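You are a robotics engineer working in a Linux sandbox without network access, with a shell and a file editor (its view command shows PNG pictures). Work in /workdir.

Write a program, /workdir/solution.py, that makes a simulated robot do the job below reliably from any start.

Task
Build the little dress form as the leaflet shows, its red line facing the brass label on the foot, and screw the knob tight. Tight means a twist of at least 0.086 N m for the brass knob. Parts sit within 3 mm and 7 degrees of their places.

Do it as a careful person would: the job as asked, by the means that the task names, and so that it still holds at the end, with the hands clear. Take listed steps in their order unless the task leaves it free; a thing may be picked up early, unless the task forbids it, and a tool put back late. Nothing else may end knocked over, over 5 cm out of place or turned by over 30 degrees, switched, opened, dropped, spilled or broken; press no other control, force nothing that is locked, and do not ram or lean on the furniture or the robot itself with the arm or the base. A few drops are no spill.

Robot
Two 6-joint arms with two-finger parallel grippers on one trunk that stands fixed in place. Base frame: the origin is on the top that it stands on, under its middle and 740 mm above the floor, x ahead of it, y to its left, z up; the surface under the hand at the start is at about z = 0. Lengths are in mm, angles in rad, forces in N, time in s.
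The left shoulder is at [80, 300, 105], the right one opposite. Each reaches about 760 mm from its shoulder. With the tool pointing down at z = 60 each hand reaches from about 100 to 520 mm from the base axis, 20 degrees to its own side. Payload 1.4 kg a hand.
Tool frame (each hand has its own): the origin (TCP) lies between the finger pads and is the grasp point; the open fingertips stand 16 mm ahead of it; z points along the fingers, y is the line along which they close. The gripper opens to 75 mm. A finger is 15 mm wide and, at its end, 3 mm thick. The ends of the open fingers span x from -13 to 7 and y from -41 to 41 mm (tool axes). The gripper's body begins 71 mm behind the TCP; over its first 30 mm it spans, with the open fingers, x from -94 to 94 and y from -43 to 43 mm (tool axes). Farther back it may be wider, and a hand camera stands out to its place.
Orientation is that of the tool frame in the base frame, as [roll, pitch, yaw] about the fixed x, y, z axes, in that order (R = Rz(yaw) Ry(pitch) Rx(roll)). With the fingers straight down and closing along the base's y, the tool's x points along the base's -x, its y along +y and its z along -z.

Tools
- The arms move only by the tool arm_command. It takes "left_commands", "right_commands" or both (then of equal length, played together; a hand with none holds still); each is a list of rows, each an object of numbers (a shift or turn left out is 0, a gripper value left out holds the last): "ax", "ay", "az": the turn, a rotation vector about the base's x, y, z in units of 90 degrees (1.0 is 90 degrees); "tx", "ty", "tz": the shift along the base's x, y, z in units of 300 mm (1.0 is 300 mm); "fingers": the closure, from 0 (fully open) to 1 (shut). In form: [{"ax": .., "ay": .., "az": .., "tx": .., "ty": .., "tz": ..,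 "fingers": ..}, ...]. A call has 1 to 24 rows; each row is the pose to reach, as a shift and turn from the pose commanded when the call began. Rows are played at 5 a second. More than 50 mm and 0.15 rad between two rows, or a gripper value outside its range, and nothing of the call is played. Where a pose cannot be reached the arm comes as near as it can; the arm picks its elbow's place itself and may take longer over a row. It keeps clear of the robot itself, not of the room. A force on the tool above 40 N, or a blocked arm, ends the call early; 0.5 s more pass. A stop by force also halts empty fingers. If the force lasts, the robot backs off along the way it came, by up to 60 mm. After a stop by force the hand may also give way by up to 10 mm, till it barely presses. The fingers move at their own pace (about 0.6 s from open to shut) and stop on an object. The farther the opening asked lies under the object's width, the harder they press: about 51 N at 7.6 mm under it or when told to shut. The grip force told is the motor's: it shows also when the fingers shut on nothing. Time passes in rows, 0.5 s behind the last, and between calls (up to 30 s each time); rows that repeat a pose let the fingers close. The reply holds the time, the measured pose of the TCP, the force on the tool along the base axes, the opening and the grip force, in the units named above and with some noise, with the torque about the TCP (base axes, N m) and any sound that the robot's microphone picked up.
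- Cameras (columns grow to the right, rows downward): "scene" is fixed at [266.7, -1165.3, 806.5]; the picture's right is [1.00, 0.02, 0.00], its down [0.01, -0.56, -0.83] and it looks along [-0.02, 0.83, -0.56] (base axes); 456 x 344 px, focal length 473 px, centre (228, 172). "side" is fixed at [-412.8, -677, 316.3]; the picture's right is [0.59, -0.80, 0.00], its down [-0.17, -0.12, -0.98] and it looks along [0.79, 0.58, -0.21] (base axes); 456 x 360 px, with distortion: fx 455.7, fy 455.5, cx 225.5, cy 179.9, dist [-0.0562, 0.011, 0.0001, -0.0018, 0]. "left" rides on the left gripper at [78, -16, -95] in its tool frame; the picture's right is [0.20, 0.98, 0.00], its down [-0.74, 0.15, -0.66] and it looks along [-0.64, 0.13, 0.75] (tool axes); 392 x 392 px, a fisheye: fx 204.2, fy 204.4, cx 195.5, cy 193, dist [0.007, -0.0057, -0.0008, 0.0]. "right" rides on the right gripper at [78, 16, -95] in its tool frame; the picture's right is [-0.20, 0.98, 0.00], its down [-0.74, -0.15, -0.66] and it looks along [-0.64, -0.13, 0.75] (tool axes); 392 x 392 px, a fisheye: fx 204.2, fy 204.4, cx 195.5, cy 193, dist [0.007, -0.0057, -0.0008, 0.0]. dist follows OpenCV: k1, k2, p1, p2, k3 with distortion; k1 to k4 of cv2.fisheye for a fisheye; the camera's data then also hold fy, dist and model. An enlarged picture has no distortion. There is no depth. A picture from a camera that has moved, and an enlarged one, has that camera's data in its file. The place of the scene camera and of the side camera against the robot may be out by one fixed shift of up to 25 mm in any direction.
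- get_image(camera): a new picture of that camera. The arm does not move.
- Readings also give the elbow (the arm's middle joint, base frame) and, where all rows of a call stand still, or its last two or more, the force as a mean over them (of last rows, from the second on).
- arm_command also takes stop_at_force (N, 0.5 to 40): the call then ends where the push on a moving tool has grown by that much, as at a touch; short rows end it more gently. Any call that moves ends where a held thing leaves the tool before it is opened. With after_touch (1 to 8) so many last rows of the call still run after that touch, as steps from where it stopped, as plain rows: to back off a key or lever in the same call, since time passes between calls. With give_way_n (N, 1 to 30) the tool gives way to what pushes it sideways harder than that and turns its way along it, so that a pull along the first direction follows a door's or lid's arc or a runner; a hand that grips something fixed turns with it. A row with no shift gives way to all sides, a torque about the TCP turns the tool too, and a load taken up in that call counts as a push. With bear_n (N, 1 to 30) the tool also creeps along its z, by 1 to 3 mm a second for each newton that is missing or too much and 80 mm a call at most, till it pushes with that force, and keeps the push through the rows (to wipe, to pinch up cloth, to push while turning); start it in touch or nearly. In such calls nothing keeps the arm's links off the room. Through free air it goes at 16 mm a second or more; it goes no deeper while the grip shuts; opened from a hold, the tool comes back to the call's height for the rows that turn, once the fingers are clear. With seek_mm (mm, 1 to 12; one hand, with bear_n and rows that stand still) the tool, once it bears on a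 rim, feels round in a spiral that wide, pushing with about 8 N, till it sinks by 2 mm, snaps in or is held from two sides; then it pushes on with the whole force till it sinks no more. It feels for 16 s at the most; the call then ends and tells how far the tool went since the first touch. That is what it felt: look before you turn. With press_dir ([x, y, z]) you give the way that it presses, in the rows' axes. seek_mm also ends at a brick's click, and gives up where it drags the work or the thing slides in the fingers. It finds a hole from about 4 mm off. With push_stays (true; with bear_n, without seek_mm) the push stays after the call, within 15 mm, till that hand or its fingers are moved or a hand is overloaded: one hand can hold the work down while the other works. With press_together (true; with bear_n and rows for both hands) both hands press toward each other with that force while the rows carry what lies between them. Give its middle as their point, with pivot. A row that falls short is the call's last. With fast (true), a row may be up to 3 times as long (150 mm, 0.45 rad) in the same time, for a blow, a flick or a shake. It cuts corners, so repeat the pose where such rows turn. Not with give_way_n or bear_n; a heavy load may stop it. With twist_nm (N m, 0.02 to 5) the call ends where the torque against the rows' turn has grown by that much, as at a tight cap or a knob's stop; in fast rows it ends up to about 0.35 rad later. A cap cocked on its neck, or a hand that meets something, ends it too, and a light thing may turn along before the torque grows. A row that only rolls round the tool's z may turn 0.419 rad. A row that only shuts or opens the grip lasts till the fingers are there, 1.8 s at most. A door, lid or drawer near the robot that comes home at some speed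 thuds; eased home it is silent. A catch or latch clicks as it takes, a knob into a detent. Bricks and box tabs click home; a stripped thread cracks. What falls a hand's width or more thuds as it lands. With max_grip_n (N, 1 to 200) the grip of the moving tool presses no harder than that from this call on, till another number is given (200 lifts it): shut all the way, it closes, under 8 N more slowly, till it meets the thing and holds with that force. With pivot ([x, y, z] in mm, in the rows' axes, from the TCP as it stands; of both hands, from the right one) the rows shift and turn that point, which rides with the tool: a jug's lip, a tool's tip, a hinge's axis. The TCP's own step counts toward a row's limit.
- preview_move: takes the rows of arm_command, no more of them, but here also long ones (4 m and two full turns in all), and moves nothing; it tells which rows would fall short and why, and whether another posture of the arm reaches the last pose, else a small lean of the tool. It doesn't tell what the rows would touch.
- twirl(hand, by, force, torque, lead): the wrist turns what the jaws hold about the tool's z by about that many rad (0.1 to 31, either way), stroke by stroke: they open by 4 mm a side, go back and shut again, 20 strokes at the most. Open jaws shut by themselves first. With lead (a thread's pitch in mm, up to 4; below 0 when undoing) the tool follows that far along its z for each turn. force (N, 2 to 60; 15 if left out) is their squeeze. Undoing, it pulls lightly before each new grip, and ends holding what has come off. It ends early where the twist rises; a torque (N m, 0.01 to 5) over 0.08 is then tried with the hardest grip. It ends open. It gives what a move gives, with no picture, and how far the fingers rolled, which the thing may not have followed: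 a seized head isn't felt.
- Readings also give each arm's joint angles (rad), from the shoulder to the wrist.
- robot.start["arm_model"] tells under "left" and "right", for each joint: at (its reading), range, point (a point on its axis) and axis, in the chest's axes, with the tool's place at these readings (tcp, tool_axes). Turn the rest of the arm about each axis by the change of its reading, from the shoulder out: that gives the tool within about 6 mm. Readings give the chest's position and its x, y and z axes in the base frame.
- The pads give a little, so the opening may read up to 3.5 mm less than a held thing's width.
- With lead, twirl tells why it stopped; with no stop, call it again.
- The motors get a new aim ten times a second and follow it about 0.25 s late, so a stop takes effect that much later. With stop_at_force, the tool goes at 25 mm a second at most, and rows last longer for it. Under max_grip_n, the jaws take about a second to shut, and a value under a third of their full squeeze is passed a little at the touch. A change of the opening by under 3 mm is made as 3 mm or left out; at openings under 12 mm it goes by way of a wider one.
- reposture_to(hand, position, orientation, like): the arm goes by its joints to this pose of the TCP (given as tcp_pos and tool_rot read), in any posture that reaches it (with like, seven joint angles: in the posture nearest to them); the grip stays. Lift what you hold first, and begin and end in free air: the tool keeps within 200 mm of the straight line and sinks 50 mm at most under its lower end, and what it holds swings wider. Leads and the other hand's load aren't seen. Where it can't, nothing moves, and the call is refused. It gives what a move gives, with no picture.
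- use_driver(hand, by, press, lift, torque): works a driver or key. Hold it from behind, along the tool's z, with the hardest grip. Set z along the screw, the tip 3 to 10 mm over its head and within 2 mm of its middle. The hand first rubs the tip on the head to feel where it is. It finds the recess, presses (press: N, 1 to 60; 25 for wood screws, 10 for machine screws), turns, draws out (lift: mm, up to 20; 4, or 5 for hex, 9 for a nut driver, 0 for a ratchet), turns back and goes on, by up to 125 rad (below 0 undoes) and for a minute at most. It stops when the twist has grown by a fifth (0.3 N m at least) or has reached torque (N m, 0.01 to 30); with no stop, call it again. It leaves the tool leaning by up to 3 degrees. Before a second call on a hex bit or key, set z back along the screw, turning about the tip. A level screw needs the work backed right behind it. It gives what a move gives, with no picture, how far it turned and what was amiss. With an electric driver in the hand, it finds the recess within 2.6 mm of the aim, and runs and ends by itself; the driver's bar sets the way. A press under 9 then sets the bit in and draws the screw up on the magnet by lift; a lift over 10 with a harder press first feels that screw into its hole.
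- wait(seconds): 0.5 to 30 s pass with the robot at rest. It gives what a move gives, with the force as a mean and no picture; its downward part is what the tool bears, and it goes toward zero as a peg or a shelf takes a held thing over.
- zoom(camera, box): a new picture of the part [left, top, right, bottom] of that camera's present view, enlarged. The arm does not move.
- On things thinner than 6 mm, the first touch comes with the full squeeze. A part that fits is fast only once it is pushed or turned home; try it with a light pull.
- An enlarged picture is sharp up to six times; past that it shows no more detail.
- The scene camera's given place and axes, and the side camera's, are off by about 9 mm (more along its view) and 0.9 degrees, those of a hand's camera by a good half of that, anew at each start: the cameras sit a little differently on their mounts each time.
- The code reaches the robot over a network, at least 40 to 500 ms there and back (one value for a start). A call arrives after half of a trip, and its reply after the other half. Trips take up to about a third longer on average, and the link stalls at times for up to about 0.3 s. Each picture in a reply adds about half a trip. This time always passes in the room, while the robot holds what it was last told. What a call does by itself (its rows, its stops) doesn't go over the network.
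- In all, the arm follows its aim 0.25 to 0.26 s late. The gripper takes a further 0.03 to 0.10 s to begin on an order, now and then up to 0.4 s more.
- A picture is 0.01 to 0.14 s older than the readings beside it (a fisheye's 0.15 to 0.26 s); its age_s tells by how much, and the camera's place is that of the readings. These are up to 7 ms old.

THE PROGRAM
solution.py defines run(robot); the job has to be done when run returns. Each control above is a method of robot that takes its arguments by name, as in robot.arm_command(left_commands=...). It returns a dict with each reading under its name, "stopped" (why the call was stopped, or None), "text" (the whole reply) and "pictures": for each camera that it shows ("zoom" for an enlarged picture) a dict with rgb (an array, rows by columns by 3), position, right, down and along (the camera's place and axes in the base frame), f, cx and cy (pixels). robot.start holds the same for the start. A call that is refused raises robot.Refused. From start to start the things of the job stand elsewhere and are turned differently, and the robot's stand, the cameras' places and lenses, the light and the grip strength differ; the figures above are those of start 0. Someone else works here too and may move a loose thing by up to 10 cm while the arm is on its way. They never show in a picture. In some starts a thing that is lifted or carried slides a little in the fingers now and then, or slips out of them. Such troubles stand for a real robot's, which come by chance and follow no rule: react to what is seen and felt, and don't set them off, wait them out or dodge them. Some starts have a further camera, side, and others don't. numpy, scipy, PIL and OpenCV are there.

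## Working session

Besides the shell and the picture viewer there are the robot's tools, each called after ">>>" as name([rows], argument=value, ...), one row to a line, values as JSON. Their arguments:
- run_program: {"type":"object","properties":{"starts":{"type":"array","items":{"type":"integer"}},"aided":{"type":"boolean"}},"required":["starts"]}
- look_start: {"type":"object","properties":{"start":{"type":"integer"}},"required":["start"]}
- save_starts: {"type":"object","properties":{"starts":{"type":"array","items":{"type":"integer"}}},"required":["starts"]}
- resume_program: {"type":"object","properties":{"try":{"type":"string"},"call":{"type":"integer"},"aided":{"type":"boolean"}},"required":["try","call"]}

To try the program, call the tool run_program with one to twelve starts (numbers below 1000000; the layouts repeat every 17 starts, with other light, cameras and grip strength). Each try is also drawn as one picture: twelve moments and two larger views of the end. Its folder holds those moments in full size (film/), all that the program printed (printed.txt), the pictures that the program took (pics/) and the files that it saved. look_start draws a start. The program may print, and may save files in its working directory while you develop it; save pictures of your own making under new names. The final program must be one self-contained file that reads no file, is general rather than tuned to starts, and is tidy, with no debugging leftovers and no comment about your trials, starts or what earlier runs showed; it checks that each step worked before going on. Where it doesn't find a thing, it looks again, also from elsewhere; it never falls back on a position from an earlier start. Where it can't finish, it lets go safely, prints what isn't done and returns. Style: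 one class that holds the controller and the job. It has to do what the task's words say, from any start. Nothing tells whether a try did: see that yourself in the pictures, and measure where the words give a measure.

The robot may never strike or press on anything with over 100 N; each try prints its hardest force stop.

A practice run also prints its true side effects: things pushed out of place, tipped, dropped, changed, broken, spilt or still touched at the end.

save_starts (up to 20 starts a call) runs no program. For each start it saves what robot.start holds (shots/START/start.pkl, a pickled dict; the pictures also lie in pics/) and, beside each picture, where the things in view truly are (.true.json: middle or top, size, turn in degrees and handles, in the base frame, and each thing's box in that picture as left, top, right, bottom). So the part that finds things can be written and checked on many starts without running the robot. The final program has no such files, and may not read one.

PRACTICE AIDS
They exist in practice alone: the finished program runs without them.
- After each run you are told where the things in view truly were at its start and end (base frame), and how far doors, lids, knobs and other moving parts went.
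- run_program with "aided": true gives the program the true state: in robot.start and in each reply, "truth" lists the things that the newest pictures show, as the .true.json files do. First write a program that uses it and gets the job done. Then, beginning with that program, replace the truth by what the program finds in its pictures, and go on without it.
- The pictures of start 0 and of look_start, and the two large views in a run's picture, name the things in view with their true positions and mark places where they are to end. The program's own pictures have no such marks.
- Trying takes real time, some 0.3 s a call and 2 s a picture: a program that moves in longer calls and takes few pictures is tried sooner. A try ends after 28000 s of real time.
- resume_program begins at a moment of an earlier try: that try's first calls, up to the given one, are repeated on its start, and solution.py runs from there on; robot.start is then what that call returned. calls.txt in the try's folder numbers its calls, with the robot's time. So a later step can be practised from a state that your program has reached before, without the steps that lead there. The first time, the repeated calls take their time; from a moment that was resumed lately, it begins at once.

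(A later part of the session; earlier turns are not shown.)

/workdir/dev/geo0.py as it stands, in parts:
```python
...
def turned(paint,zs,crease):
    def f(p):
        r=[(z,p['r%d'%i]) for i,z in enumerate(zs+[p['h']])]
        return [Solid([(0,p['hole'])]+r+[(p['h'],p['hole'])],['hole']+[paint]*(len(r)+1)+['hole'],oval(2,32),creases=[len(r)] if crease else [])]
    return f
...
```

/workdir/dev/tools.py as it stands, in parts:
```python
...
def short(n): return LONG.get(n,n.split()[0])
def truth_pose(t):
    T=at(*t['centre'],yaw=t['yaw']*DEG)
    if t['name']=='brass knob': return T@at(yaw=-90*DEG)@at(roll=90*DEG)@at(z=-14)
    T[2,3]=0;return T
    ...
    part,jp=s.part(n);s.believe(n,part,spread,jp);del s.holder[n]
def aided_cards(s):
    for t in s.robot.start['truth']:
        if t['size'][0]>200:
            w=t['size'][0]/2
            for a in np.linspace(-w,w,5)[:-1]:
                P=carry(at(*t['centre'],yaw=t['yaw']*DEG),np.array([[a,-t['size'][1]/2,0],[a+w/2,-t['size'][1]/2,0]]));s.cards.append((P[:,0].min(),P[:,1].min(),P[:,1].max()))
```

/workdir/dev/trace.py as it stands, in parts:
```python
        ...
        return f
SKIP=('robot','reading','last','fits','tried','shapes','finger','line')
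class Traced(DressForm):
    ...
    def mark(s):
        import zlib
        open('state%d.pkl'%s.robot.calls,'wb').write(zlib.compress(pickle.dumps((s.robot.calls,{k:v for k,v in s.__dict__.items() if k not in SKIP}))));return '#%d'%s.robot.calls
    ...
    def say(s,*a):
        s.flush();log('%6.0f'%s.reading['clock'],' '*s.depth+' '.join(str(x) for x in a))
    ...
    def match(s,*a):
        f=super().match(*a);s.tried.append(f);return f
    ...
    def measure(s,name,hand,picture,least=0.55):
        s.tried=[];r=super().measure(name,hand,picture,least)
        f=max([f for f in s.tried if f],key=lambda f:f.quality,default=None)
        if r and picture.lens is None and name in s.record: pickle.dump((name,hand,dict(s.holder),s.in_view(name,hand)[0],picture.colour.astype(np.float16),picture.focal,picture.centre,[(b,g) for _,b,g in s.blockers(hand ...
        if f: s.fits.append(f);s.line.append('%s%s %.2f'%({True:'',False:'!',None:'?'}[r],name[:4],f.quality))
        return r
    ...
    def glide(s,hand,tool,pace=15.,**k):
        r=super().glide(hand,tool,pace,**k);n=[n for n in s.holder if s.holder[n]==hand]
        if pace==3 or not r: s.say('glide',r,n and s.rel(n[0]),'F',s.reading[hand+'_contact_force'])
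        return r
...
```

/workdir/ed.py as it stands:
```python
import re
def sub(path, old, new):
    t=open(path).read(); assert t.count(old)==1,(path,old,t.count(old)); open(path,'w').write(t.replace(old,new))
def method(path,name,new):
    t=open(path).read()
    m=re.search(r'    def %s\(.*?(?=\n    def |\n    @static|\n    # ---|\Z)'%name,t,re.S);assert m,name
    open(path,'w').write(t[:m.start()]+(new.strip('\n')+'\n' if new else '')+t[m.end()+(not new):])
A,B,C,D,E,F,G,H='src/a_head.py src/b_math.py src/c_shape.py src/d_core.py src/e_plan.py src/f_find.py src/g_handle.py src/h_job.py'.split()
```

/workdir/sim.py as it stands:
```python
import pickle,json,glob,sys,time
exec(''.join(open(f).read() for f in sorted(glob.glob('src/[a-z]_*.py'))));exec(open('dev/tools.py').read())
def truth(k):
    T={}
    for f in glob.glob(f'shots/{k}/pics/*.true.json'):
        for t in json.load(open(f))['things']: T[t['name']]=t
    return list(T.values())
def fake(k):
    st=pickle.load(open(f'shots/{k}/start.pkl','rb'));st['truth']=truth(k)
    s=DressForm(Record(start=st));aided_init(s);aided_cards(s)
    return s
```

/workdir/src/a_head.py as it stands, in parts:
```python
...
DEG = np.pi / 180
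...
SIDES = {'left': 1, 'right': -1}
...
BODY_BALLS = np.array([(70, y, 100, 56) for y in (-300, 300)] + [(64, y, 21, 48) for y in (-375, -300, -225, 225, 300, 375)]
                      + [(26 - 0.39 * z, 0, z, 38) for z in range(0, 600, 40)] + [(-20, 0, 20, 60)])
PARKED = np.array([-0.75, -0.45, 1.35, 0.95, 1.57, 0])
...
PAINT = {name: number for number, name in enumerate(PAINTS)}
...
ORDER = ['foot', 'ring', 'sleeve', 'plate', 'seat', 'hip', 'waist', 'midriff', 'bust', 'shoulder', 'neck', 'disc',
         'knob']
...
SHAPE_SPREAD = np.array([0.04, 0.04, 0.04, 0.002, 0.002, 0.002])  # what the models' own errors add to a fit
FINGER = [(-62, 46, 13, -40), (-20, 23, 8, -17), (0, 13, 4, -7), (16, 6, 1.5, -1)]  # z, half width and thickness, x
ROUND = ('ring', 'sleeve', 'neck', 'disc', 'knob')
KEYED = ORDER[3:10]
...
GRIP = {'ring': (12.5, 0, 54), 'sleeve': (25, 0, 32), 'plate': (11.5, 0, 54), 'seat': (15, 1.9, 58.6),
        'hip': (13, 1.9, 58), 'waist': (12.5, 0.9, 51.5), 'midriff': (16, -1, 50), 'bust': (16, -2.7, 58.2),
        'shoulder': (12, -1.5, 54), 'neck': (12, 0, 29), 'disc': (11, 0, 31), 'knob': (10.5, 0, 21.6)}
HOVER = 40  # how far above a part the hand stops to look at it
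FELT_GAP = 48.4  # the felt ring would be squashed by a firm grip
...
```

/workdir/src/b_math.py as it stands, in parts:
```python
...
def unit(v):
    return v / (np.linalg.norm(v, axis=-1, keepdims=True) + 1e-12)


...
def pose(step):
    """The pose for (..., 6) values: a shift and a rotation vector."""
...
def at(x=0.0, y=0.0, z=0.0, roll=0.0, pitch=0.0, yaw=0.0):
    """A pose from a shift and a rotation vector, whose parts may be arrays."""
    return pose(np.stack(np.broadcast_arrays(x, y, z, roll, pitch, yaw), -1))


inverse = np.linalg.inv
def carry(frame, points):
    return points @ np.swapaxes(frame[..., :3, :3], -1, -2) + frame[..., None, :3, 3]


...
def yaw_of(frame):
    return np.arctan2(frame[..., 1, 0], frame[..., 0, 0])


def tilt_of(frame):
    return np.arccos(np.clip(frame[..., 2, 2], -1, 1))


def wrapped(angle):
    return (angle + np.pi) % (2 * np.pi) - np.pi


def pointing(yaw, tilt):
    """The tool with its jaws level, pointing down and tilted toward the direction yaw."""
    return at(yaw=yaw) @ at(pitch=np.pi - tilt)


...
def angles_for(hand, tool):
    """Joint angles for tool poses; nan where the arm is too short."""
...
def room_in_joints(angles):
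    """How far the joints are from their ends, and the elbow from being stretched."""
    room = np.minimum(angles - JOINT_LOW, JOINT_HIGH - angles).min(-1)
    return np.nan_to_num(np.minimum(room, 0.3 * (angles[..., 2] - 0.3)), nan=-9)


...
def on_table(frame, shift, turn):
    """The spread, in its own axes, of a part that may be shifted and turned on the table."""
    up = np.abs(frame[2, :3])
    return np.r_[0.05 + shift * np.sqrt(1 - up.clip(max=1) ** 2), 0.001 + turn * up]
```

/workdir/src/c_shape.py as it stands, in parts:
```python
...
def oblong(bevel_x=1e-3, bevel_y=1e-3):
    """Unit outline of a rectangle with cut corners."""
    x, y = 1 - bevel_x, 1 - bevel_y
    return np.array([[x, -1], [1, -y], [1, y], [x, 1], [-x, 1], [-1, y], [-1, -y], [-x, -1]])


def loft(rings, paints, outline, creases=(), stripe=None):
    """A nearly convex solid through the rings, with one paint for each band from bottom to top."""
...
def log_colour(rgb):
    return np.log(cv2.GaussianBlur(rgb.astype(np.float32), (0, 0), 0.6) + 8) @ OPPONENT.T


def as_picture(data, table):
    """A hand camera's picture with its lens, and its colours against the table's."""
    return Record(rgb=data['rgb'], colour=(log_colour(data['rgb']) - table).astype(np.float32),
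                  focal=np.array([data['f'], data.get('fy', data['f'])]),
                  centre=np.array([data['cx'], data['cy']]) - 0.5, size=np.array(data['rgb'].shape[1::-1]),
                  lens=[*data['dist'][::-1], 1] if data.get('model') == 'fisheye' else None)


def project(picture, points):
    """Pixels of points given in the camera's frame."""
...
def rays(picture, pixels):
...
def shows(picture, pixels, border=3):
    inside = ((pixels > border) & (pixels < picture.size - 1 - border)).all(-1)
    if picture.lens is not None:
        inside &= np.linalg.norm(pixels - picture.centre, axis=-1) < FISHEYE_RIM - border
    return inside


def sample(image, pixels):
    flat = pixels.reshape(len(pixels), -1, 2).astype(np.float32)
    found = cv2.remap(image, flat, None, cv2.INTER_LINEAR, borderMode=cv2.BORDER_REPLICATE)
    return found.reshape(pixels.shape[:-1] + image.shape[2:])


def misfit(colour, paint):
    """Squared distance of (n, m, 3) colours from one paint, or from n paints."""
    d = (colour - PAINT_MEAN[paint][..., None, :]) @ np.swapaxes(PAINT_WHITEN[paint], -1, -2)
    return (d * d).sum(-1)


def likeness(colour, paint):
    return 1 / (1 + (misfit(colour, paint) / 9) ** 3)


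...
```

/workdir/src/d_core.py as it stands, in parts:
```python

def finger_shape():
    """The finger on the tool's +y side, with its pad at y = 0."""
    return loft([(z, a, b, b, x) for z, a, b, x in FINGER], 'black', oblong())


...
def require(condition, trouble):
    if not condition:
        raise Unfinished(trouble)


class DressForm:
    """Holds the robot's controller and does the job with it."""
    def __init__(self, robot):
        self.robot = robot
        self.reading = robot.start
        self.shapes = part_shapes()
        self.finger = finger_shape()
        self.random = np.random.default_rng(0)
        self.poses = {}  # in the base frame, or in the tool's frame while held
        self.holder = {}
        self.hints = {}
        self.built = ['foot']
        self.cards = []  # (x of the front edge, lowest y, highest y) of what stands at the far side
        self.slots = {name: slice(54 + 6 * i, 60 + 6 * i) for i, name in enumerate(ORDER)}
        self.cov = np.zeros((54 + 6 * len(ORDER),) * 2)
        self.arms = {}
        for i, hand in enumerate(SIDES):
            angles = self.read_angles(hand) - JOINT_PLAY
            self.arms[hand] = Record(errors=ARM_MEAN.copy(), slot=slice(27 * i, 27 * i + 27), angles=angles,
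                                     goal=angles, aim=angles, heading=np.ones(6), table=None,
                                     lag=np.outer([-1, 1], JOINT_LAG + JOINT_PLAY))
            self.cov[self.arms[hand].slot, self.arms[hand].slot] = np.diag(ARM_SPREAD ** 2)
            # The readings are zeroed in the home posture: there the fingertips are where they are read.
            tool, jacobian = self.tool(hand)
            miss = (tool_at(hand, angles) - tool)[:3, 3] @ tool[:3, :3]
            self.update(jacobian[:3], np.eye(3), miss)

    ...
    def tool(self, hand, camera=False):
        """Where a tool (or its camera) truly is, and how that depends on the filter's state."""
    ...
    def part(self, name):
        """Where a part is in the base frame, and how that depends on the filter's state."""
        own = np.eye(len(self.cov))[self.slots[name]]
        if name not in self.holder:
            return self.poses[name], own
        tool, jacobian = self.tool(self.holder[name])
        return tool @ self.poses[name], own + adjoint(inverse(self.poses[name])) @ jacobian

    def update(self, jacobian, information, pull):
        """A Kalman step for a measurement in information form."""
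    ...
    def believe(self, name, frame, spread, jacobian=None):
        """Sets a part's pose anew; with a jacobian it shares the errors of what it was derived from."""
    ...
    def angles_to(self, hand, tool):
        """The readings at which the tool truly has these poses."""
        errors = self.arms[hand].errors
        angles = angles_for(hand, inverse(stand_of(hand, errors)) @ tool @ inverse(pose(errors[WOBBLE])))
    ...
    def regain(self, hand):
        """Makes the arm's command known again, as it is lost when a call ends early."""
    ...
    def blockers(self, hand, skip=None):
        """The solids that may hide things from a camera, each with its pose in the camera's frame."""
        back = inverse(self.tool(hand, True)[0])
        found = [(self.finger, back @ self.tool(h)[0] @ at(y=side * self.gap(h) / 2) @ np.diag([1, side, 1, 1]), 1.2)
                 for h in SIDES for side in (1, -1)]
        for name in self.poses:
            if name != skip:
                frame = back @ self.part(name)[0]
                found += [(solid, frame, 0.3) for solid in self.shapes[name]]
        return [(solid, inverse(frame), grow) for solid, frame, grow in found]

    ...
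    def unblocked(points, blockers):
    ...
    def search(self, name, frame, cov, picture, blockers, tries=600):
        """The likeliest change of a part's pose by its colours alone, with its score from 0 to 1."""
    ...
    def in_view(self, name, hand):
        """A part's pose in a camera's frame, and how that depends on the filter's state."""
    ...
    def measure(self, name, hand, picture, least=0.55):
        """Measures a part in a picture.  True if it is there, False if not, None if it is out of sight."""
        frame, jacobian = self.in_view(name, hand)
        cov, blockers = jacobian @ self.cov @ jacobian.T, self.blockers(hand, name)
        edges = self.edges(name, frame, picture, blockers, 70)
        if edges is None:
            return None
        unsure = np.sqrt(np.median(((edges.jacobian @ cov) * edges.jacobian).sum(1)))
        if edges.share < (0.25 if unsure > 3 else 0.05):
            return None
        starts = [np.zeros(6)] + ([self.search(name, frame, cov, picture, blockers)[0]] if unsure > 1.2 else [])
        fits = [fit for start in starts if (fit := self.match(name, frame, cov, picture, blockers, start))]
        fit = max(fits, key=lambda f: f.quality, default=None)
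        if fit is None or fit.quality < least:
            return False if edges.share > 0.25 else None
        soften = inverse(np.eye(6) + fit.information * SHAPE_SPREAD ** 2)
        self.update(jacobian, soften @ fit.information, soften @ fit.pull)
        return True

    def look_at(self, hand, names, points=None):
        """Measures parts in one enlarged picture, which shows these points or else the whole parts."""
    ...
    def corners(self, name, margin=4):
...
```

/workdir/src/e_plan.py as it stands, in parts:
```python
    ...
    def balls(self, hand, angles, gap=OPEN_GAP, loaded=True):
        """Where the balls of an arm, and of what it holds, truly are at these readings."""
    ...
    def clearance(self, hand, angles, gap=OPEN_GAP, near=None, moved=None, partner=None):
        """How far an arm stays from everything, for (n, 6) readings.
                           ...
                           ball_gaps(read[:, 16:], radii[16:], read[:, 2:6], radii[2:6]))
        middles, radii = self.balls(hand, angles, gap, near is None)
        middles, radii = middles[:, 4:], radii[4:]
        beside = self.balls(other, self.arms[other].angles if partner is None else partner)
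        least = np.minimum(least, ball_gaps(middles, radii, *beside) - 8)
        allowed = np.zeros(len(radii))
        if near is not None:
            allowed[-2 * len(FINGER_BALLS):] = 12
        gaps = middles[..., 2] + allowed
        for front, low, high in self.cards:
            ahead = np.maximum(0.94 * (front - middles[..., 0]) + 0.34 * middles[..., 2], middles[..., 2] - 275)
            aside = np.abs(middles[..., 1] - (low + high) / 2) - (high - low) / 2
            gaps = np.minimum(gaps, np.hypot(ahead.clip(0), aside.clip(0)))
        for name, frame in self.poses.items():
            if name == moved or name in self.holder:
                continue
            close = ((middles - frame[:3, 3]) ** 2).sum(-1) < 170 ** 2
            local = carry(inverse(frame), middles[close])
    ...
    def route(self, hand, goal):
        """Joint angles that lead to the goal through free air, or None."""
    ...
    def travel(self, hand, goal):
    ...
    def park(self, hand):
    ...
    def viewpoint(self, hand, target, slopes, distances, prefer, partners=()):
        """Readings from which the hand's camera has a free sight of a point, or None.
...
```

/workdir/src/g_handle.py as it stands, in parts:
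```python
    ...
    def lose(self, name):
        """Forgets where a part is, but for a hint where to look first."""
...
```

View /workdir/v/a.png

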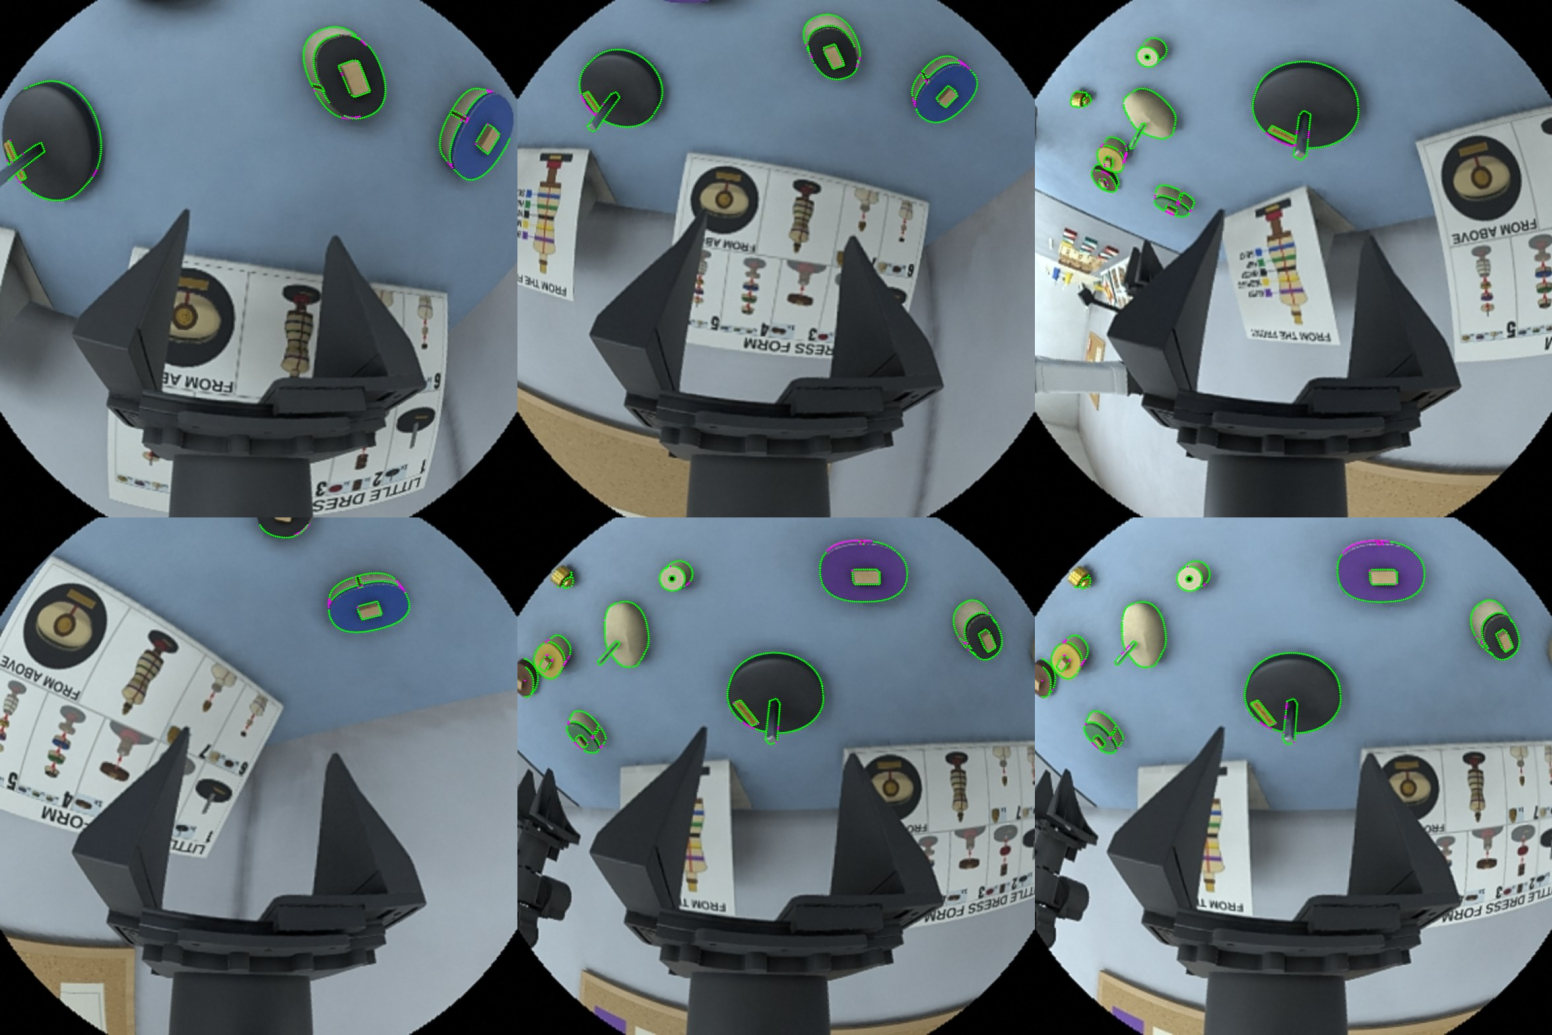

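```bash
cd /workdir; cat > src/f_find.py <<'E'

    # ------------------------------------------------------------ finding the parts

    def loose(self):
        """The parts that stand on the table by themselves."""
        return [name for name in ORDER if name not in self.built[1:] and name not in self.holder]

    def missing(self):
        return [name for name in self.loose() if name not in self.poses]

    def past_robot(self, hand, points):
        """Which points in the base frame no link of the robot hides from a hand's camera."""
        eye, other = self.tool(hand, True)[0][:3, 3], self.other(hand)
        own = [part[:11] for part in self.balls(hand, self.arms[hand].angles)]
        middles, radii = (np.concatenate(group) for group in zip(
            own, self.balls(other, self.arms[other].angles, loaded=False), (BODY_BALLS[:, :3], BODY_BALLS[:, 3])))
        ray = points - eye
        along = (unit(ray) @ (middles - eye).T).clip(0, np.linalg.norm(ray, axis=1)[:, None])
        square = ((middles - eye) ** 2).sum(1) - 2 * along * (unit(ray) @ (middles - eye).T) + along ** 2
        return (square > radii ** 2).all(1)

    def open_table(self, hand, picture):
        """A mask of the pixels that look down at the table past the robot and the known parts."""
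        camera = self.tool(hand, True)[0]
        pixels = np.stack(np.meshgrid(*[np.arange(0.5, size, 2) for size in picture.size]), -1)
        sight = rays(picture, pixels.reshape(-1, 2))
        drop = -sight @ camera[2, :3]
        free = (drop > 0.3) & shows(picture, pixels, 1).ravel()
        points = sight[free] * (camera[2, 3] / drop[free])[:, None]
        free[free] = self.unblocked(points, self.blockers(hand)) & self.past_robot(hand, carry(camera, points))
        mask = cv2.resize(free.reshape(pixels.shape[:2]).astype(np.float32), picture.size.tolist())
        return cv2.erode(mask, np.ones((3, 3)))

    def candidates(self, hand, picture, mask):
        """Spots where the colours suit a missing part: (score, name, x, y), the best first."""
        camera, found = self.tool(hand, True)[0], []
        for name in self.missing():
            paint, height, inner, outer = MARKS[name]
            layers = [likeness(picture.colour, PAINT[paint]), likeness(picture.colour, PAINT['table']), 1]
            own, bare, seen = from_above(picture, camera, np.dstack([layer * mask for layer in layers]), height)
            around = ring_mean(seen, outer, outer + 12)
            score = ring_mean(own, 0, inner) * np.minimum(1, 1.3 * ring_mean(bare, outer, outer + 12) / (around + 0.1))
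            score *= around > 0.5
            peaks = np.argwhere((score > 0.3) & (score == cv2.dilate(score, np.ones((15, 15)))))
            found += sorted(((score[i, j], name, *CELLS[i, j]) for i, j in peaks), reverse=True)[:3]
        return sorted(found, reverse=True)

    def fit_anew(self, name, spot, hand, picture):
        """The best fit of a part that rests on the table near a spot, however it is turned."""
        rest = at(z=GRIP[name][2] / 2, pitch=90 * DEG) @ at(z=-12) if name == 'knob' else np.eye(4)
        count = 1 if name in ROUND[:-1] else 6 if name == 'plate' else 12
        blockers, trials = self.blockers(hand), []
        for yaw in np.arange(count) * 30 * DEG:
            seed = at(*spot, yaw=yaw) @ rest
            self.believe(name, seed, on_table(seed, 6, 0.2 * (count > 1)))
            frame, jacobian = self.in_view(name, hand)
            cov = jacobian @ self.cov @ jacobian.T
            change, score = self.search(name, frame, cov, picture, blockers)
            trials.append(Record(name=name, seed=seed, frame=frame, cov=cov, change=change, score=score))
        del self.poses[name]
        best = None
        for trial in sorted(trials, key=lambda t: -t.score)[:4]:
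            trial.fit = self.match(name, trial.frame, trial.cov, picture, blockers, trial.change)
            if trial.fit and trial.fit.share > 0.7:
                trial.front = self.front_shown(name, trial.frame @ pose(trial.fit.change), picture, blockers)
                trial.worth = trial.fit.quality + 0.3 * trial.front
                best = trial if best is None or trial.worth > best.worth else best
        return best

    def front_shown(self, name, frame, picture, blockers):
        """From -1 to 1: whether the red line, or the foot's label, lies where the part's pose has it."""
        def shown(solid, faces, paint, widths):
            points = carry(frame, solid.centres[faces, None] + np.outer(widths, [1, 0, 0]))
            middles = points[:, len(widths) // 2]
            facing = -(solid.normals[faces] @ frame[:3, :3].T * unit(middles)).sum(1)
            seen = (facing > 0.25) & shows(picture, project(picture, middles)) & self.unblocked(middles, blockers)
            return likeness(sample(picture.colour, project(picture, points)), PAINT[paint]) * seen[:, None]

        if name == 'foot':
            return shown(self.shapes[name][2], [-1], 'label', np.linspace(-18, 18, 9)).mean() * 2 - 1
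        if name not in KEYED[1:]:
            return 1
        solid, votes = self.shapes[name][0], []
        line = np.flatnonzero(solid.paints == PAINT['red'])
        for faces in (line, line - 20):
            red = shown(solid, faces, 'red', [-1.5, 0, 1.5]).max(1)
            plain = shown(solid, faces, 'cream', np.linspace(-5, 5, 7)).min(1)
            votes.append((red - plain).sum() / 3)
        return np.clip(votes[0] - votes[1], -1, 1)

    def discover(self, hand, picture, mask):
        """Looks closely at whatever may be a missing part, and takes it in if its shape and its front are clear."""
        spots = self.candidates(hand, picture, mask)
        while spots:
            spot = np.array(spots[0][2:])
            here = [s for s in spots if np.hypot(*(s[2:] - spot)) < 32]
            spots = [s for s in spots if s not in here]
            here = [s for s in here if s[1] not in self.poses]
            if not here:
                continue
            box = np.meshgrid(*np.outer([1, 1], [-1, 1]) * (max(MARKS[s[1]][3] for s in here) + 5), [0, 45])
            close = self.picture(hand, np.stack(box, -1).reshape(-1, 3) + [*spot, 0])
            trials = [trial for s in here if (trial := self.fit_anew(s[1], s[2:], hand, close))]
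            best = max(trials, key=lambda trial: trial.fit.quality, default=None)
            if best is None or best.fit.quality < 0.6:
                continue
            self.hints[best.name] = np.r_[spot, 0]
            if best.fit.quality > 0.75 and best.front > 0.4:
                self.believe(best.name, best.seed, on_table(best.seed, 100, 1))
                self.absorb(best.fit, self.in_view(best.name, hand)[1])

    def glance(self, hand):
        """Checks the loose parts in a wide picture and seeks the missing ones; true if none had moved."""
        picture, eye = self.picture(hand), self.tool(hand, True)[0][:3, 3]
        names = [name for name in self.loose() if name in self.poses]
        gone = []
        for name in sorted(names, key=lambda n: np.linalg.norm(self.poses[n][:3, 3] - eye) / MARKS[n][3]):
            if (np.linalg.norm(self.poses[name][:3, 3] - eye) < 520 and self.past_robot(hand, self.corners(name)).all()
                    and self.measure(name, hand, picture) is False):
                gone.append(name)
        gone = [name for name in gone if self.look_at(hand, [name], self.corners(name, 12))[0] is False]
        for name in gone:
            self.lose(name)
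        if self.missing():
            self.discover(hand, picture, self.open_table(hand, picture))
        self.arms[hand].view = picture
        return not gone

    def look_over(self, hand, spot, prefer):
        view = self.viewpoint(hand, spot, np.array([42, 54, 66]) * DEG, [260, 320, 380], prefer)
        if view is None or not self.travel(hand, view):
            return False
        self.glance(hand)
        return True

    def survey(self):
        """Looks over the whole table, which also calibrates the arms and shows where the cards stand."""
        views = []
        for hand, arm in self.arms.items():
            self.regain(hand)
            data = self.robot.get_image(camera=hand)['pictures'][hand]
            arm.table = np.median(log_colour(data['rgb'])[20:150, 60:330].reshape(-1, 3), 0)
            arm.lens = as_picture(data, arm.table)
            self.glide(hand, at(x=-60, z=70) @ self.tool(hand)[0])
        for hand, arm in self.arms.items():
            for x, y in SURVEY:
                if self.look_over(hand, np.array([x, y * SIDES[hand], 0]), lambda toward: -2 * np.abs(toward[:, 2] - 0.8)):
                    views.append((hand, arm.angles, arm.view, self.open_table(hand, arm.view)))
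            self.park(hand)
        self.views = views

    def find_missing(self):
        """Seeks each missing part near where it was last seen, then all over the table, from ever other sides."""
        for attempt in range(60):
            if not self.missing():
                return
            hint = self.hints.get(self.missing()[0])
            if hint is None or attempt % 8 > 3:
                hint = self.random.uniform([100, -520, 0], [560, 520, 0])
            side = unit(self.random.normal(size=3) * [1, 1, 0])
            for hand in sorted(SIDES, key=lambda h: -SIDES[h] * hint[1] + self.random.normal() * 100):
                if self.park(self.other(hand)) and self.look_over(hand, hint * [1, 1, 0], lambda toward: toward @ side):
                    break
        require(not self.missing(), 'not found: ' + ', '.join(self.missing()))
E
python - <<'E'
from ed import *
sub(A,"HOVER = 40","""# What marks a part from above: its paint, at which height, the radius within it and the radius beyond it.
MARKS = {'foot': ('iron', 18, 48, 70), 'ring': ('felt', 14, 22, 35), 'sleeve': ('brown', 22, 13, 30),
         'plate': ('brown', 12, 26, 47), 'seat': ('blue', 26, 27, 55), 'hip': ('green', 28, 25, 55),
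         'waist': ('black', 26, 21, 50), 'midriff': ('yellow', 26, 24, 46), 'bust': ('purple', 30, 27, 54),
         'shoulder': ('cream', 18, 23, 52), 'neck': ('cream', 11, 12, 23), 'disc': ('brown', 7, 13, 22),
         'knob': ('brass', 11, 8, 21)}
CELL = 3
CELLS = np.stack(np.meshgrid(np.arange(-30, 780, CELL), np.arange(-750, 750, CELL), indexing='ij'), -1)
SURVEY = [(420, 280), (500, 120), (330, 60), (500, -80), (150, 90), (280, 300), (150, 500), (330, 500), (500, 450)]
HOVER = 40""")
sub(C,"def misfit(","""def from_above(picture, camera, layers, height):
    \"\"\"The layers of a picture, drawn on the table's cells as if all they show were at that height.\"\"\"
    pixels = project(picture, carry(inverse(camera), np.dstack([CELLS, np.full(CELLS.shape[:2], height)])))
    return np.moveaxis(sample(layers, pixels) * shows(picture, pixels)[..., None], -1, 0).astype(np.float32)


def ring_mean(cells, inner, outer):
    steps = np.arange(-(outer // CELL), outer // CELL + 1) * CELL
    radius = np.hypot(*np.meshgrid(steps, steps))
    ring = (radius >= inner) & (radius <= outer)
    return cv2.filter2D(cells, -1, ring / ring.sum())


def misfit(""")
sub(D,'''def finger_shape():
    """The finger on the tool's +y side, with its pad at y = 0."""
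    return loft([(z, a, b, b, x) for z, a, b, x in FINGER], 'black', oblong())
''','''def hand_shapes():
    """The finger on the tool's +y side with its pad at y = 0, and the gripper's body."""
    return (loft([(z, a, b, b, x) for z, a, b, x in FINGER], 'black', oblong()),
            loft([(-200, 50, 40, 0, -44), (-62, 50, 46, 0, -44)], 'black', oblong()))
''')
sub(D,"self.finger = finger_shape()","self.finger, self.palm = hand_shapes()")
sub(D,"self.cards = []  # (x of the front edge, lowest y, highest y) of what stands at the far side","self.cards = [(440, -900, 900)]  # (x of the front edge, lowest y, highest y) of what stands at the far side")
sub(D,"""                 for h in SIDES for side in (1, -1)]
""","""                 for h in SIDES for side in (1, -1)] + [(self.palm, back @ self.tool(h)[0], 1.2) for h in SIDES]
""")
sub(D,"""        soften = inverse(np.eye(6) + fit.information * SHAPE_SPREAD ** 2)
        self.update(jacobian, soften @ fit.information, soften @ fit.pull)
        return True
""","""        self.absorb(fit, jacobian)
        return True

    def absorb(self, fit, jacobian):
        soften = inverse(np.eye(6) + fit.information * SHAPE_SPREAD ** 2)
        self.update(jacobian, soften @ fit.information, soften @ fit.pull)
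""")
sub(E,"        gaps = middles[..., 2] + allowed\n","        gaps = middles[..., 2] + allowed - (90 if self.missing() else 0)\n")
sub('dev/tools.py',"def aided_cards(s):\n","def aided_cards(s):\n    s.cards=[]\n")
sub('dev/trace.py',"'shapes','finger','line')","'shapes','finger','palm','line','views')")
E
cat > t12.py <<'E'
from sim import *
s=fake(0);s.poses={};s.cards=[(440,-900,900)]
s.arms['right'].angles=s.arms['right'].goal=PARKED
cover=np.zeros(CELLS.shape[:2]);ims=[]
for x,y in SURVEY:
    t=time.time();q=s.viewpoint('left',np.array([x,y,0]),np.array([42,54,66])*DEG,[260,320,380],lambda toward:-2*np.abs(toward[:,2]-.8))
    if q is None: print(x,y,None);continue
    way=s.route('left',q)
    s.arms['left'].angles=s.arms['left'].goal=q;T=s.tool('left')[0];cam=s.tool('left',True)[0];t1=time.time()
    m=s.open_table('left',s.arms['left'].lens);seen=from_above(s.arms['left'].lens,cam,m[...,None].repeat(2,2),10)[0]
    seen*=np.linalg.norm(np.dstack([CELLS,0*seen])-cam[:3,3],axis=-1)<520;cover+=seen
    print(x,y,T[:3,3],'tilt %.0f yaw %.0f'%(180-tilt_of(T)/DEG,np.arctan2(-T[1,0],-T[0,0])/DEG),cam[:3,3],way and len(way),'%.2f %.2f'%(t1-t,time.time()-t1))
c=cover+cover[:,::-1];im=cv2.applyColorMap((c*36).clip(0,255).astype(np.uint8),cv2.COLORMAP_JET)
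for k in range(17):
    for n,T in fake(k).poses.items(): cv2.circle(im,(int((T[1,3]+750)/3),int((T[0,3]+30)/3)),1,(0,0,0),-1)
cv2.imwrite('v/a.png',cv2.resize(im[::-1,::-1],None,fx=2,fy=2))
E
python t12.py
```

```text
420 280 [383.09 306.45 156.5 ] tilt 25 yaw -15 [272.38 319.55 210.34] 1 0.07 0.08
500 120 [429.03 155.58 205.05] tilt 25 yaw -15 [318.32 168.68 258.89] 1 0.03 0.06
330 60 [322.61 104.8  156.5 ] tilt 25 yaw -60 [253.59 192.35 210.34] 1 0.04 0.07
500 -80 [432.56 -45.36 144.25] tilt 37 yaw -15 [313.37 -29.99 173.97] 1 0.02 0.06
150 90 [113.09 116.45 156.5 ] tilt 25 yaw -15 [  2.38 129.55 210.34] 1 0.03 0.06
280 300 [244.9 271.2 156.5] tilt 25 yaw 60 [203.59 167.65 210.34] 1 0.03 0.06
150 500 [157.39 455.2  156.5 ] tilt 25 yaw 120 [226.41 367.65 210.34] 1 0.03 0.06
330 500 [314.  457.5 156.5] tilt 25 yaw 90 [330.   347.18 210.34] 1 0.04 0.06
500 450 [413.14 451.38 156.5 ] tilt 25 yaw 71 [391.94 341.94 210.34] 1 0.03 0.06
```

View /workdir/v/a.png

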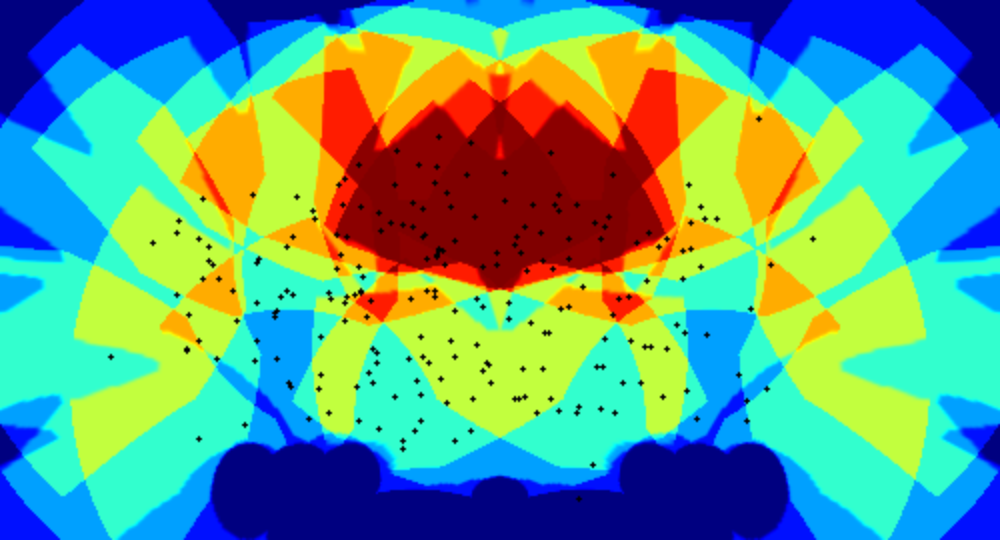

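```bash
cd /workdir; cat > t12.py <<'E'
from sim import *
s=fake(0);s.poses={};s.cards=[(440,-900,900)]
s.arms['right'].angles=s.arms['right'].goal=PARKED
import itertools
cand=[]
G=np.array(list(itertools.product(range(100,441,40),range(40,541,50),(180,220,250),range(-105,121,15),(0,10,20,30,40))))
T=at(*G[:,:3].T)@pointing(G[:,3]*DEG,G[:,4]*DEG);Q=s.angles_to('left',T);ok=room_in_joints(Q)>.12
G,Q=G[ok],Q[ok];ok=np.concatenate([s.clearance('left',Q[i:i+500])>45 for i in range(0,len(Q),500)]);G,Q=G[ok],Q[ok];print(len(G))
P=np.array([(x,y,15) for x in range(30,621,30) for y in range(-600,601,30)]);P=P[(np.hypot(P[:,0]-60,(abs(P[:,1])-300)/1.5)>85)&(np.hypot(P[:,0],P[:,1])>90)&(np.hypot(P[:,0]-60,abs(P[:,1])-250)<600)]
mir=np.array([np.flatnonzero((P==p*[1,-1,1]).all(1))[0] for p in P])
idx=np.random.default_rng(0).permutation(len(G))[:2500];V=[];L=s.arms['left'].lens
for i in idx:
    s.arms['left'].angles=Q[i];cam=s.tool('left',True)[0];p=carry(inverse(cam),P);d=P-cam[:3,3];dist=np.linalg.norm(d,axis=1)
    v=shows(L,project(L,p),22)&(dist<480)&s.unblocked(p,[(a,b,14) for a,b,_ in s.blockers('left')])&s.past_robot('left',P)
    el=np.arcsin(-d[:,2]/dist);V.append(v*np.where(el>63*DEG,.5,1)*np.where(dist>400,.6,1))
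V=np.array(V);V=V+V[:,mir];W=np.where((P[:,0]<560)&(abs(P[:,1])<520),1,.5)
f=lambda c:((1-np.exp(-c/1.1))*W).sum(-1)
ch=[]
for n in range(8): ch.append(f(V[ch].sum(0)+V).argmax())
for it in range(4):
    for k in range(len(ch)): ch[k]=f(V[ch].sum(0)-V[ch[k]]+V).argmax()
cover=0
for k in ch:
    i=idx[k];print(tuple(G[i].tolist()),Q[i]);s.arms['left'].angles=Q[i];cam=s.tool('left',True)[0]
    m=s.open_table('left',L);seen=from_above(L,cam,m[...,None].repeat(2,2),10)[0]
    cover=cover+seen*(np.linalg.norm(np.dstack([CELLS,0*seen])-cam[:3,3],axis=-1)<480)
c=cover+cover[:,::-1];im=cv2.applyColorMap((c*36).clip(0,255).astype(np.uint8),cv2.COLORMAP_JET)
for k in range(17):
    for n,T in fake(k).poses.items(): cv2.circle(im,(int((T[1,3]+750)/3),int((T[0,3]+30)/3)),1,(0,0,0),-1)
cv2.imwrite('v/a.png',cv2.resize(im[::-1,::-1],None,fx=1.5,fy=1.5))
E
python t12.py
```

```text
4182
(300, 140, 180, 30, 20) [0.63 0.02 1.56 1.41 1.88 1.13]
(260, 290, 180, -60, 30) [-0.16 -0.37  1.91  1.41  1.09 -1.16]
(300, 340, 180, 75, 40) [ 0.14 -0.2   1.83  1.41  2.26  1.41]
(340, 40, 180, -90, 40) [ 0.58  0.14  1.53  1.04  0.99 -0.86]
(260, 290, 180, 45, 30) [ 0.24 -0.42  1.95  1.33  2.01  0.96]
(380, 340, 180, 15, 30) [-0.1  -0.1   1.74  0.98  1.65  0.14]
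(140, 40, 180, -45, 30) [ 1.35 -0.26  1.85  1.09  1.82  0.51]
(260, 390, 180, 75, 30) [-0.24 -0.34  1.9   1.32  2.03  1.01]
```

View /workdir/v/a.png

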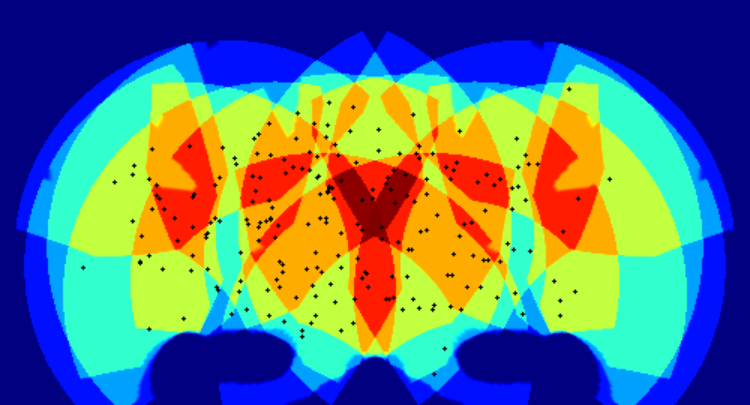

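```bash
cd /workdir; python - <<'E'
from ed import *
import re
t=open(A).read();t=re.sub(r"SURVEY = .*\n","""# The left hand's poses for looking over the table: x, y, and the yaw and tilt in degrees.
SURVEY = [(380, 340, 15, 30), (260, 290, 45, 30), (260, 390, 75, 30), (300, 340, 75, 40), (300, 140, 30, 20),
          (140, 40, -45, 30), (340, 40, -90, 40), (260, 290, -60, 30)]
""",t);open(A,'w').write(t)
method(F,'look_over','')
method(F,'survey','''
    def survey(self):
        """Looks over the whole table, which also calibrates the arms and shows where the cards stand."""
        views = []
        for hand, arm in self.arms.items():
            self.regain(hand)
            data = self.robot.get_image(camera=hand)['pictures'][hand]
            arm.table = np.median(log_colour(data['rgb'])[20:150, 60:330].reshape(-1, 3), 0)
            arm.lens = as_picture(data, arm.table)
            self.glide(hand, at(x=-40, z=55) @ self.tool(hand)[0] @ at(pitch=-0.2))
        for hand, side in SIDES.items():
            for x, y, yaw, tilt in SURVEY:
                if self.travel(hand, angles_for(hand, at(x, y * side, 180) @ pointing(yaw * side * DEG, tilt * DEG))):
                    picture = self.picture(hand)
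                    self.review(hand, picture)
                    views.append((hand, self.arms[hand].angles, picture, self.open_table(hand, picture)))
            self.park(hand)
        self.views = views
''')
method(F,'glance','''
    def review(self, hand, picture):
        """Checks the loose parts in a wide picture and seeks the missing ones; true if none had moved."""
        eye, gone = self.tool(hand, True)[0][:3, 3], []
        distances = {name: np.linalg.norm(self.poses[name][:3, 3] - eye) for name in self.loose() if name in self.poses}
        for name in sorted(distances, key=lambda n: distances[n] / MARKS[n][3]):
            if (distances[name] < 500 and self.past_robot(hand, self.corners(name)).all()
                    and self.measure(name, hand, picture) is False):
                gone.append(name)
        gone = [name for name in gone if self.look_at(hand, [name], self.corners(name, 12))[0] is False]
        for name in gone:
            self.lose(name)
        if self.missing():
            self.discover(hand, picture)
        return not gone
''')
sub(F,"def discover(self, hand, picture, mask):","def discover(self, hand, picture):")
sub(F,"self.candidates(hand, picture, mask)\n","self.candidates(hand, picture)\n")
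sub(F,"def candidates(self, hand, picture, mask):","def candidates(self, hand, picture):")
sub(F,"camera, found = self.tool(hand, True)[0], []","camera, mask, found = self.tool(hand, True)[0], self.open_table(hand, picture), []")
sub(F,"""                if self.park(self.other(hand)) and self.look_over(hand, hint * [1, 1, 0], lambda toward: toward @ side):
                    break
""","""                self.park(self.other(hand))
                view = self.viewpoint(hand, hint * [1, 1, 0], np.array([42, 54, 66]) * DEG, [240, 300, 360],
                                      lambda toward: toward @ side)
                if view is not None and self.travel(hand, view):
                    self.review(hand, self.picture(hand))
                    break
""")
E
cat >> dev/trace.py <<'E'
def _fit_anew(s,name,spot,hand,picture):
    s.tried=[];t=DressForm.fit_anew(s,name,spot,hand,picture)
    if t: s.fits.append(t.fit)
    s.line.append('<%s %d,%d %s>'%(name[:4],*spot,t and 'q%.2f f%.1f'%(t.fit.quality,t.front)));return t
Traced.fit_anew=_fit_anew
E
cat > dev/s1.py <<'E'
def score(s):
    T={}
    for cam in ('scene','left','right'):
        for t in s.robot.get_image(camera=cam)['truth']: T[short(t['name'])]=t
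    bad=[];E=[]
    for n in ORDER:
        if n in T and n in s.poses:
            P=truth_pose(T[n]);d=(s.poses[n]-P)[:2,3];E.append(d)
            a=wrapped(yaw_of(s.poses[n])-yaw_of(P))/DEG
            if n=='knob': a=np.degrees(np.arccos(np.clip(s.poses[n][:3,2]@P[:3,2],-1,1)))
            elif n in ROUND: a=0
            elif n=='plate': a=(a+90)%180-90
            if np.hypot(*d)>25 or abs(a)>8: bad.append((n,d.round(),round(a)))
    print(s.robot.calls,'off',np.mean(E,0).round(),np.std(E,0).round(),'bad',bad,'missing',s.missing());return T
def run(robot):
    t=time.process_time();s=Traced(robot);s.survey();m=s.missing();c=s.robot.calls
    try: s.find_missing()
    except Unfinished as e: print(e)
    s.say('end',s.mark());print('cpu %.0f'%(time.process_time()-t),c,m,end=' ');T=score(s)
    pickle.dump(dict(views=[(h,q,p.rgb,m>.5) for h,q,p,m in s.views],arms=s.arms,poses=s.poses,truth=T),open('survey.pkl','wb'))
E
./mk dev/tools.py dev/trace.py dev/s1.py
```

```text
(no output)
```

>>> run_program(starts=[0,3,5], aided=true)

```text
start 0: the program ran to its end; ended at 118 s after 127 calls; force stops 0; side effects: none; picture: runs/033_start0/film.png
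truly, at the start (base frame, mm): iron foot middle [349.0, -125.0, 42.0], turned 43.0 degrees; felt ring middle [518.0, -171.0, 9.0], turned -58.0 degrees; turned sleeve middle [225.0, -64.0, 18.0], turned 122.0 degrees; oval plate middle [243.0, 67.0, 11.0], turned -122.0 degrees; seat section middle [385.0, 365.0, 18.0], turned 20.0 degrees; hip section middle [407.0, -287.0, 19.0], turned 139.0 degrees; waist section middle [551.0, -76.0, 18.0], turned 98.0 degrees; midriff section middle [185.0, -246.0, 18.0], turned 168.0 degrees; bust section middle [465.0, 114.0, 20.0], turned -89.0 degrees; shoulder section middle [197.0, -402.0, 36.0], turned -118.0 degrees; neck section middle [334.0, 228.0, 9.0], turned 90.0 degrees; neck disc middle [510.0, 232.0, 5.0], turned 18.0 degrees; brass knob middle [377.0, -394.0, 11.0], turned -67.0 degrees; leaflet middle [655.0, 259.0, 133.0], turned -91.0 degrees; figure card middle [667.0, -283.0, 120.0], turned -93.0 degrees
truly, at the end (base frame, mm): iron foot middle [349.0, -125.0, 42.0], turned 43.0 degrees; felt ring middle [518.0, -171.0, 9.0], turned -58.0 degrees; turned sleeve middle [225.0, -64.0, 18.0], turned 122.0 degrees; oval plate middle [243.0, 67.0, 11.0], turned -122.0 degrees; seat section middle [385.0, 365.0, 18.0], turned 20.0 degrees; hip section middle [407.0, -287.0, 19.0], turned 139.0 degrees; waist section middle [551.0, -76.0, 18.0], turned 98.0 degrees; midriff section middle [185.0, -246.0, 18.0], turned 168.0 degrees; bust section middle [465.0, 114.0, 20.0], turned -89.0 degrees; shoulder section middle [197.0, -402.0, 36.0], turned -118.0 degrees; neck section middle [334.0, 228.0, 9.0], turned 90.0 degrees; neck disc middle [510.0, 232.0, 5.0], turned 18.0 degrees; brass knob middle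 [377.0, -394.0, 11.0], turned -67.0 degrees
cpu 40 124 [] 127 off [-0. -1.] [1. 1.] bad [] missing []

start 3: the program ran to its end; ended at 100 s after 111 calls; force stops 0; side effects: none; picture: runs/033_start3/film.png
truly, at the start (base frame, mm): iron foot middle [221.0, 195.0, 42.0], turned -150.0 degrees; felt ring middle [489.0, 79.0, 9.0], turned -88.0 degrees; turned sleeve middle [468.0, 207.0, 18.0], turned 9.0 degrees; oval plate middle [223.0, 24.0, 11.0], turned 8.0 degrees; seat section middle [257.0, 469.0, 18.0], turned 86.0 degrees; hip section middle [421.0, -103.0, 19.0], turned -77.0 degrees; waist section middle [398.0, 93.0, 18.0], turned -102.0 degrees; midriff section middle [161.0, -173.0, 18.0], turned -85.0 degrees; bust section middle [379.0, 211.0, 20.0], turned -117.0 degrees; shoulder section middle [280.0, -279.0, 36.0], turned 5.0 degrees; neck section middle [552.0, 155.0, 9.0], turned 63.0 degrees; neck disc middle [305.0, 336.0, 5.0], turned -30.0 degrees; brass knob middle [308.0, 18.0, 11.0], turned 32.0 degrees; leaflet middle [665.0, 429.0, 133.0], turned -90.0 degrees; figure card middle [652.0, -71.0, 120.0], turned -96.0 degrees
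truly, at the end (base frame, mm): iron foot middle [221.0, 195.0, 42.0], turned -150.0 degrees; felt ring middle [489.0, 79.0, 9.0], turned -88.0 degrees; turned sleeve middle [468.0, 207.0, 18.0], turned 9.0 degrees; oval plate middle [223.0, 24.0, 11.0], turned 8.0 degrees; seat section middle [257.0, 469.0, 18.0], turned 86.0 degrees; hip section middle [421.0, -103.0, 19.0], turned -77.0 degrees; waist section middle [398.0, 93.0, 18.0], turned -102.0 degrees; midriff section middle [161.0, -173.0, 18.0], turned -85.0 degrees; bust section middle [379.0, 211.0, 20.0], turned -117.0 degrees; shoulder section middle [280.0, -279.0, 36.0], turned 5.0 degrees; neck section middle [552.0, 155.0, 9.0], turned 63.0 degrees; neck disc middle [305.0, 336.0, 5.0], turned -30.0 degrees; brass knob middle [308.0, 18.0, 11.0], turned 32.0 degrees
cpu 33 104 ['seat'] 111 off [-1. -1.] [3. 2.] bad [] missing []

start 5: the program ran to its end; ended at 191 s after 135 calls; force stops 0; side effects: none; picture: runs/033_start5/film.png
truly, at the start (base frame, mm): iron foot middle [440.0, -38.0, 42.0], turned -46.0 degrees; felt ring middle [194.0, -282.0, 9.0], turned -102.0 degrees; turned sleeve middle [135.0, 182.0, 18.0], turned -23.0 degrees; oval plate middle [159.0, -116.0, 11.0], turned -134.0 degrees; seat section middle [299.0, 393.0, 18.0], turned 83.0 degrees; hip section middle [601.0, -390.0, 19.0], turned -168.0 degrees; waist section middle [445.0, 163.0, 18.0], turned -65.0 degrees; midriff section middle [429.0, -223.0, 18.0], turned 180.0 degrees; bust section middle [330.0, 254.0, 20.0], turned -43.0 degrees; shoulder section middle [244.0, 116.0, 36.0], turned -145.0 degrees; neck section middle [279.0, -73.0, 9.0], turned -85.0 degrees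; neck disc middle [332.0, 134.0, 5.0], turned 148.0 degrees; brass knob middle [481.0, -310.0, 11.0], turned 143.0 degrees; leaflet middle [649.0, 311.0, 133.0], turned -91.0 degrees; figure card middle [654.0, -206.0, 120.0], turned -91.0 degrees
truly, at the end (base frame, mm): iron foot middle [440.0, -38.0, 42.0], turned -46.0 degrees; felt ring middle [194.0, -282.0, 9.0], turned -102.0 degrees; turned sleeve middle [135.0, 182.0, 18.0], turned -23.0 degrees; oval plate middle [159.0, -116.0, 11.0], turned -134.0 degrees; seat section middle [299.0, 393.0, 18.0], turned 83.0 degrees; hip section middle [601.0, -390.0, 19.0], turned -168.0 degrees; waist section middle [445.0, 163.0, 18.0], turned -65.0 degrees; midriff section middle [429.0, -223.0, 18.0], turned 180.0 degrees; bust section middle [330.0, 254.0, 20.0], turned -43.0 degrees; shoulder section middle [244.0, 116.0, 36.0], turned -145.0 degrees; neck section middle [279.0, -73.0, 9.0], turned -85.0 degrees; neck disc middle [332.0, 134.0, 5.0], turned 148.0 degrees; brass knob middle [481.0, -310.0, 11.0], turned 143.0 degrees; leaflet middle [649.0, 311.0, 133.0], turned -91.0 degrees
cpu 32 102 ['seat'] 135 off [1. 1.] [2. 2.] bad [] missing []
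```

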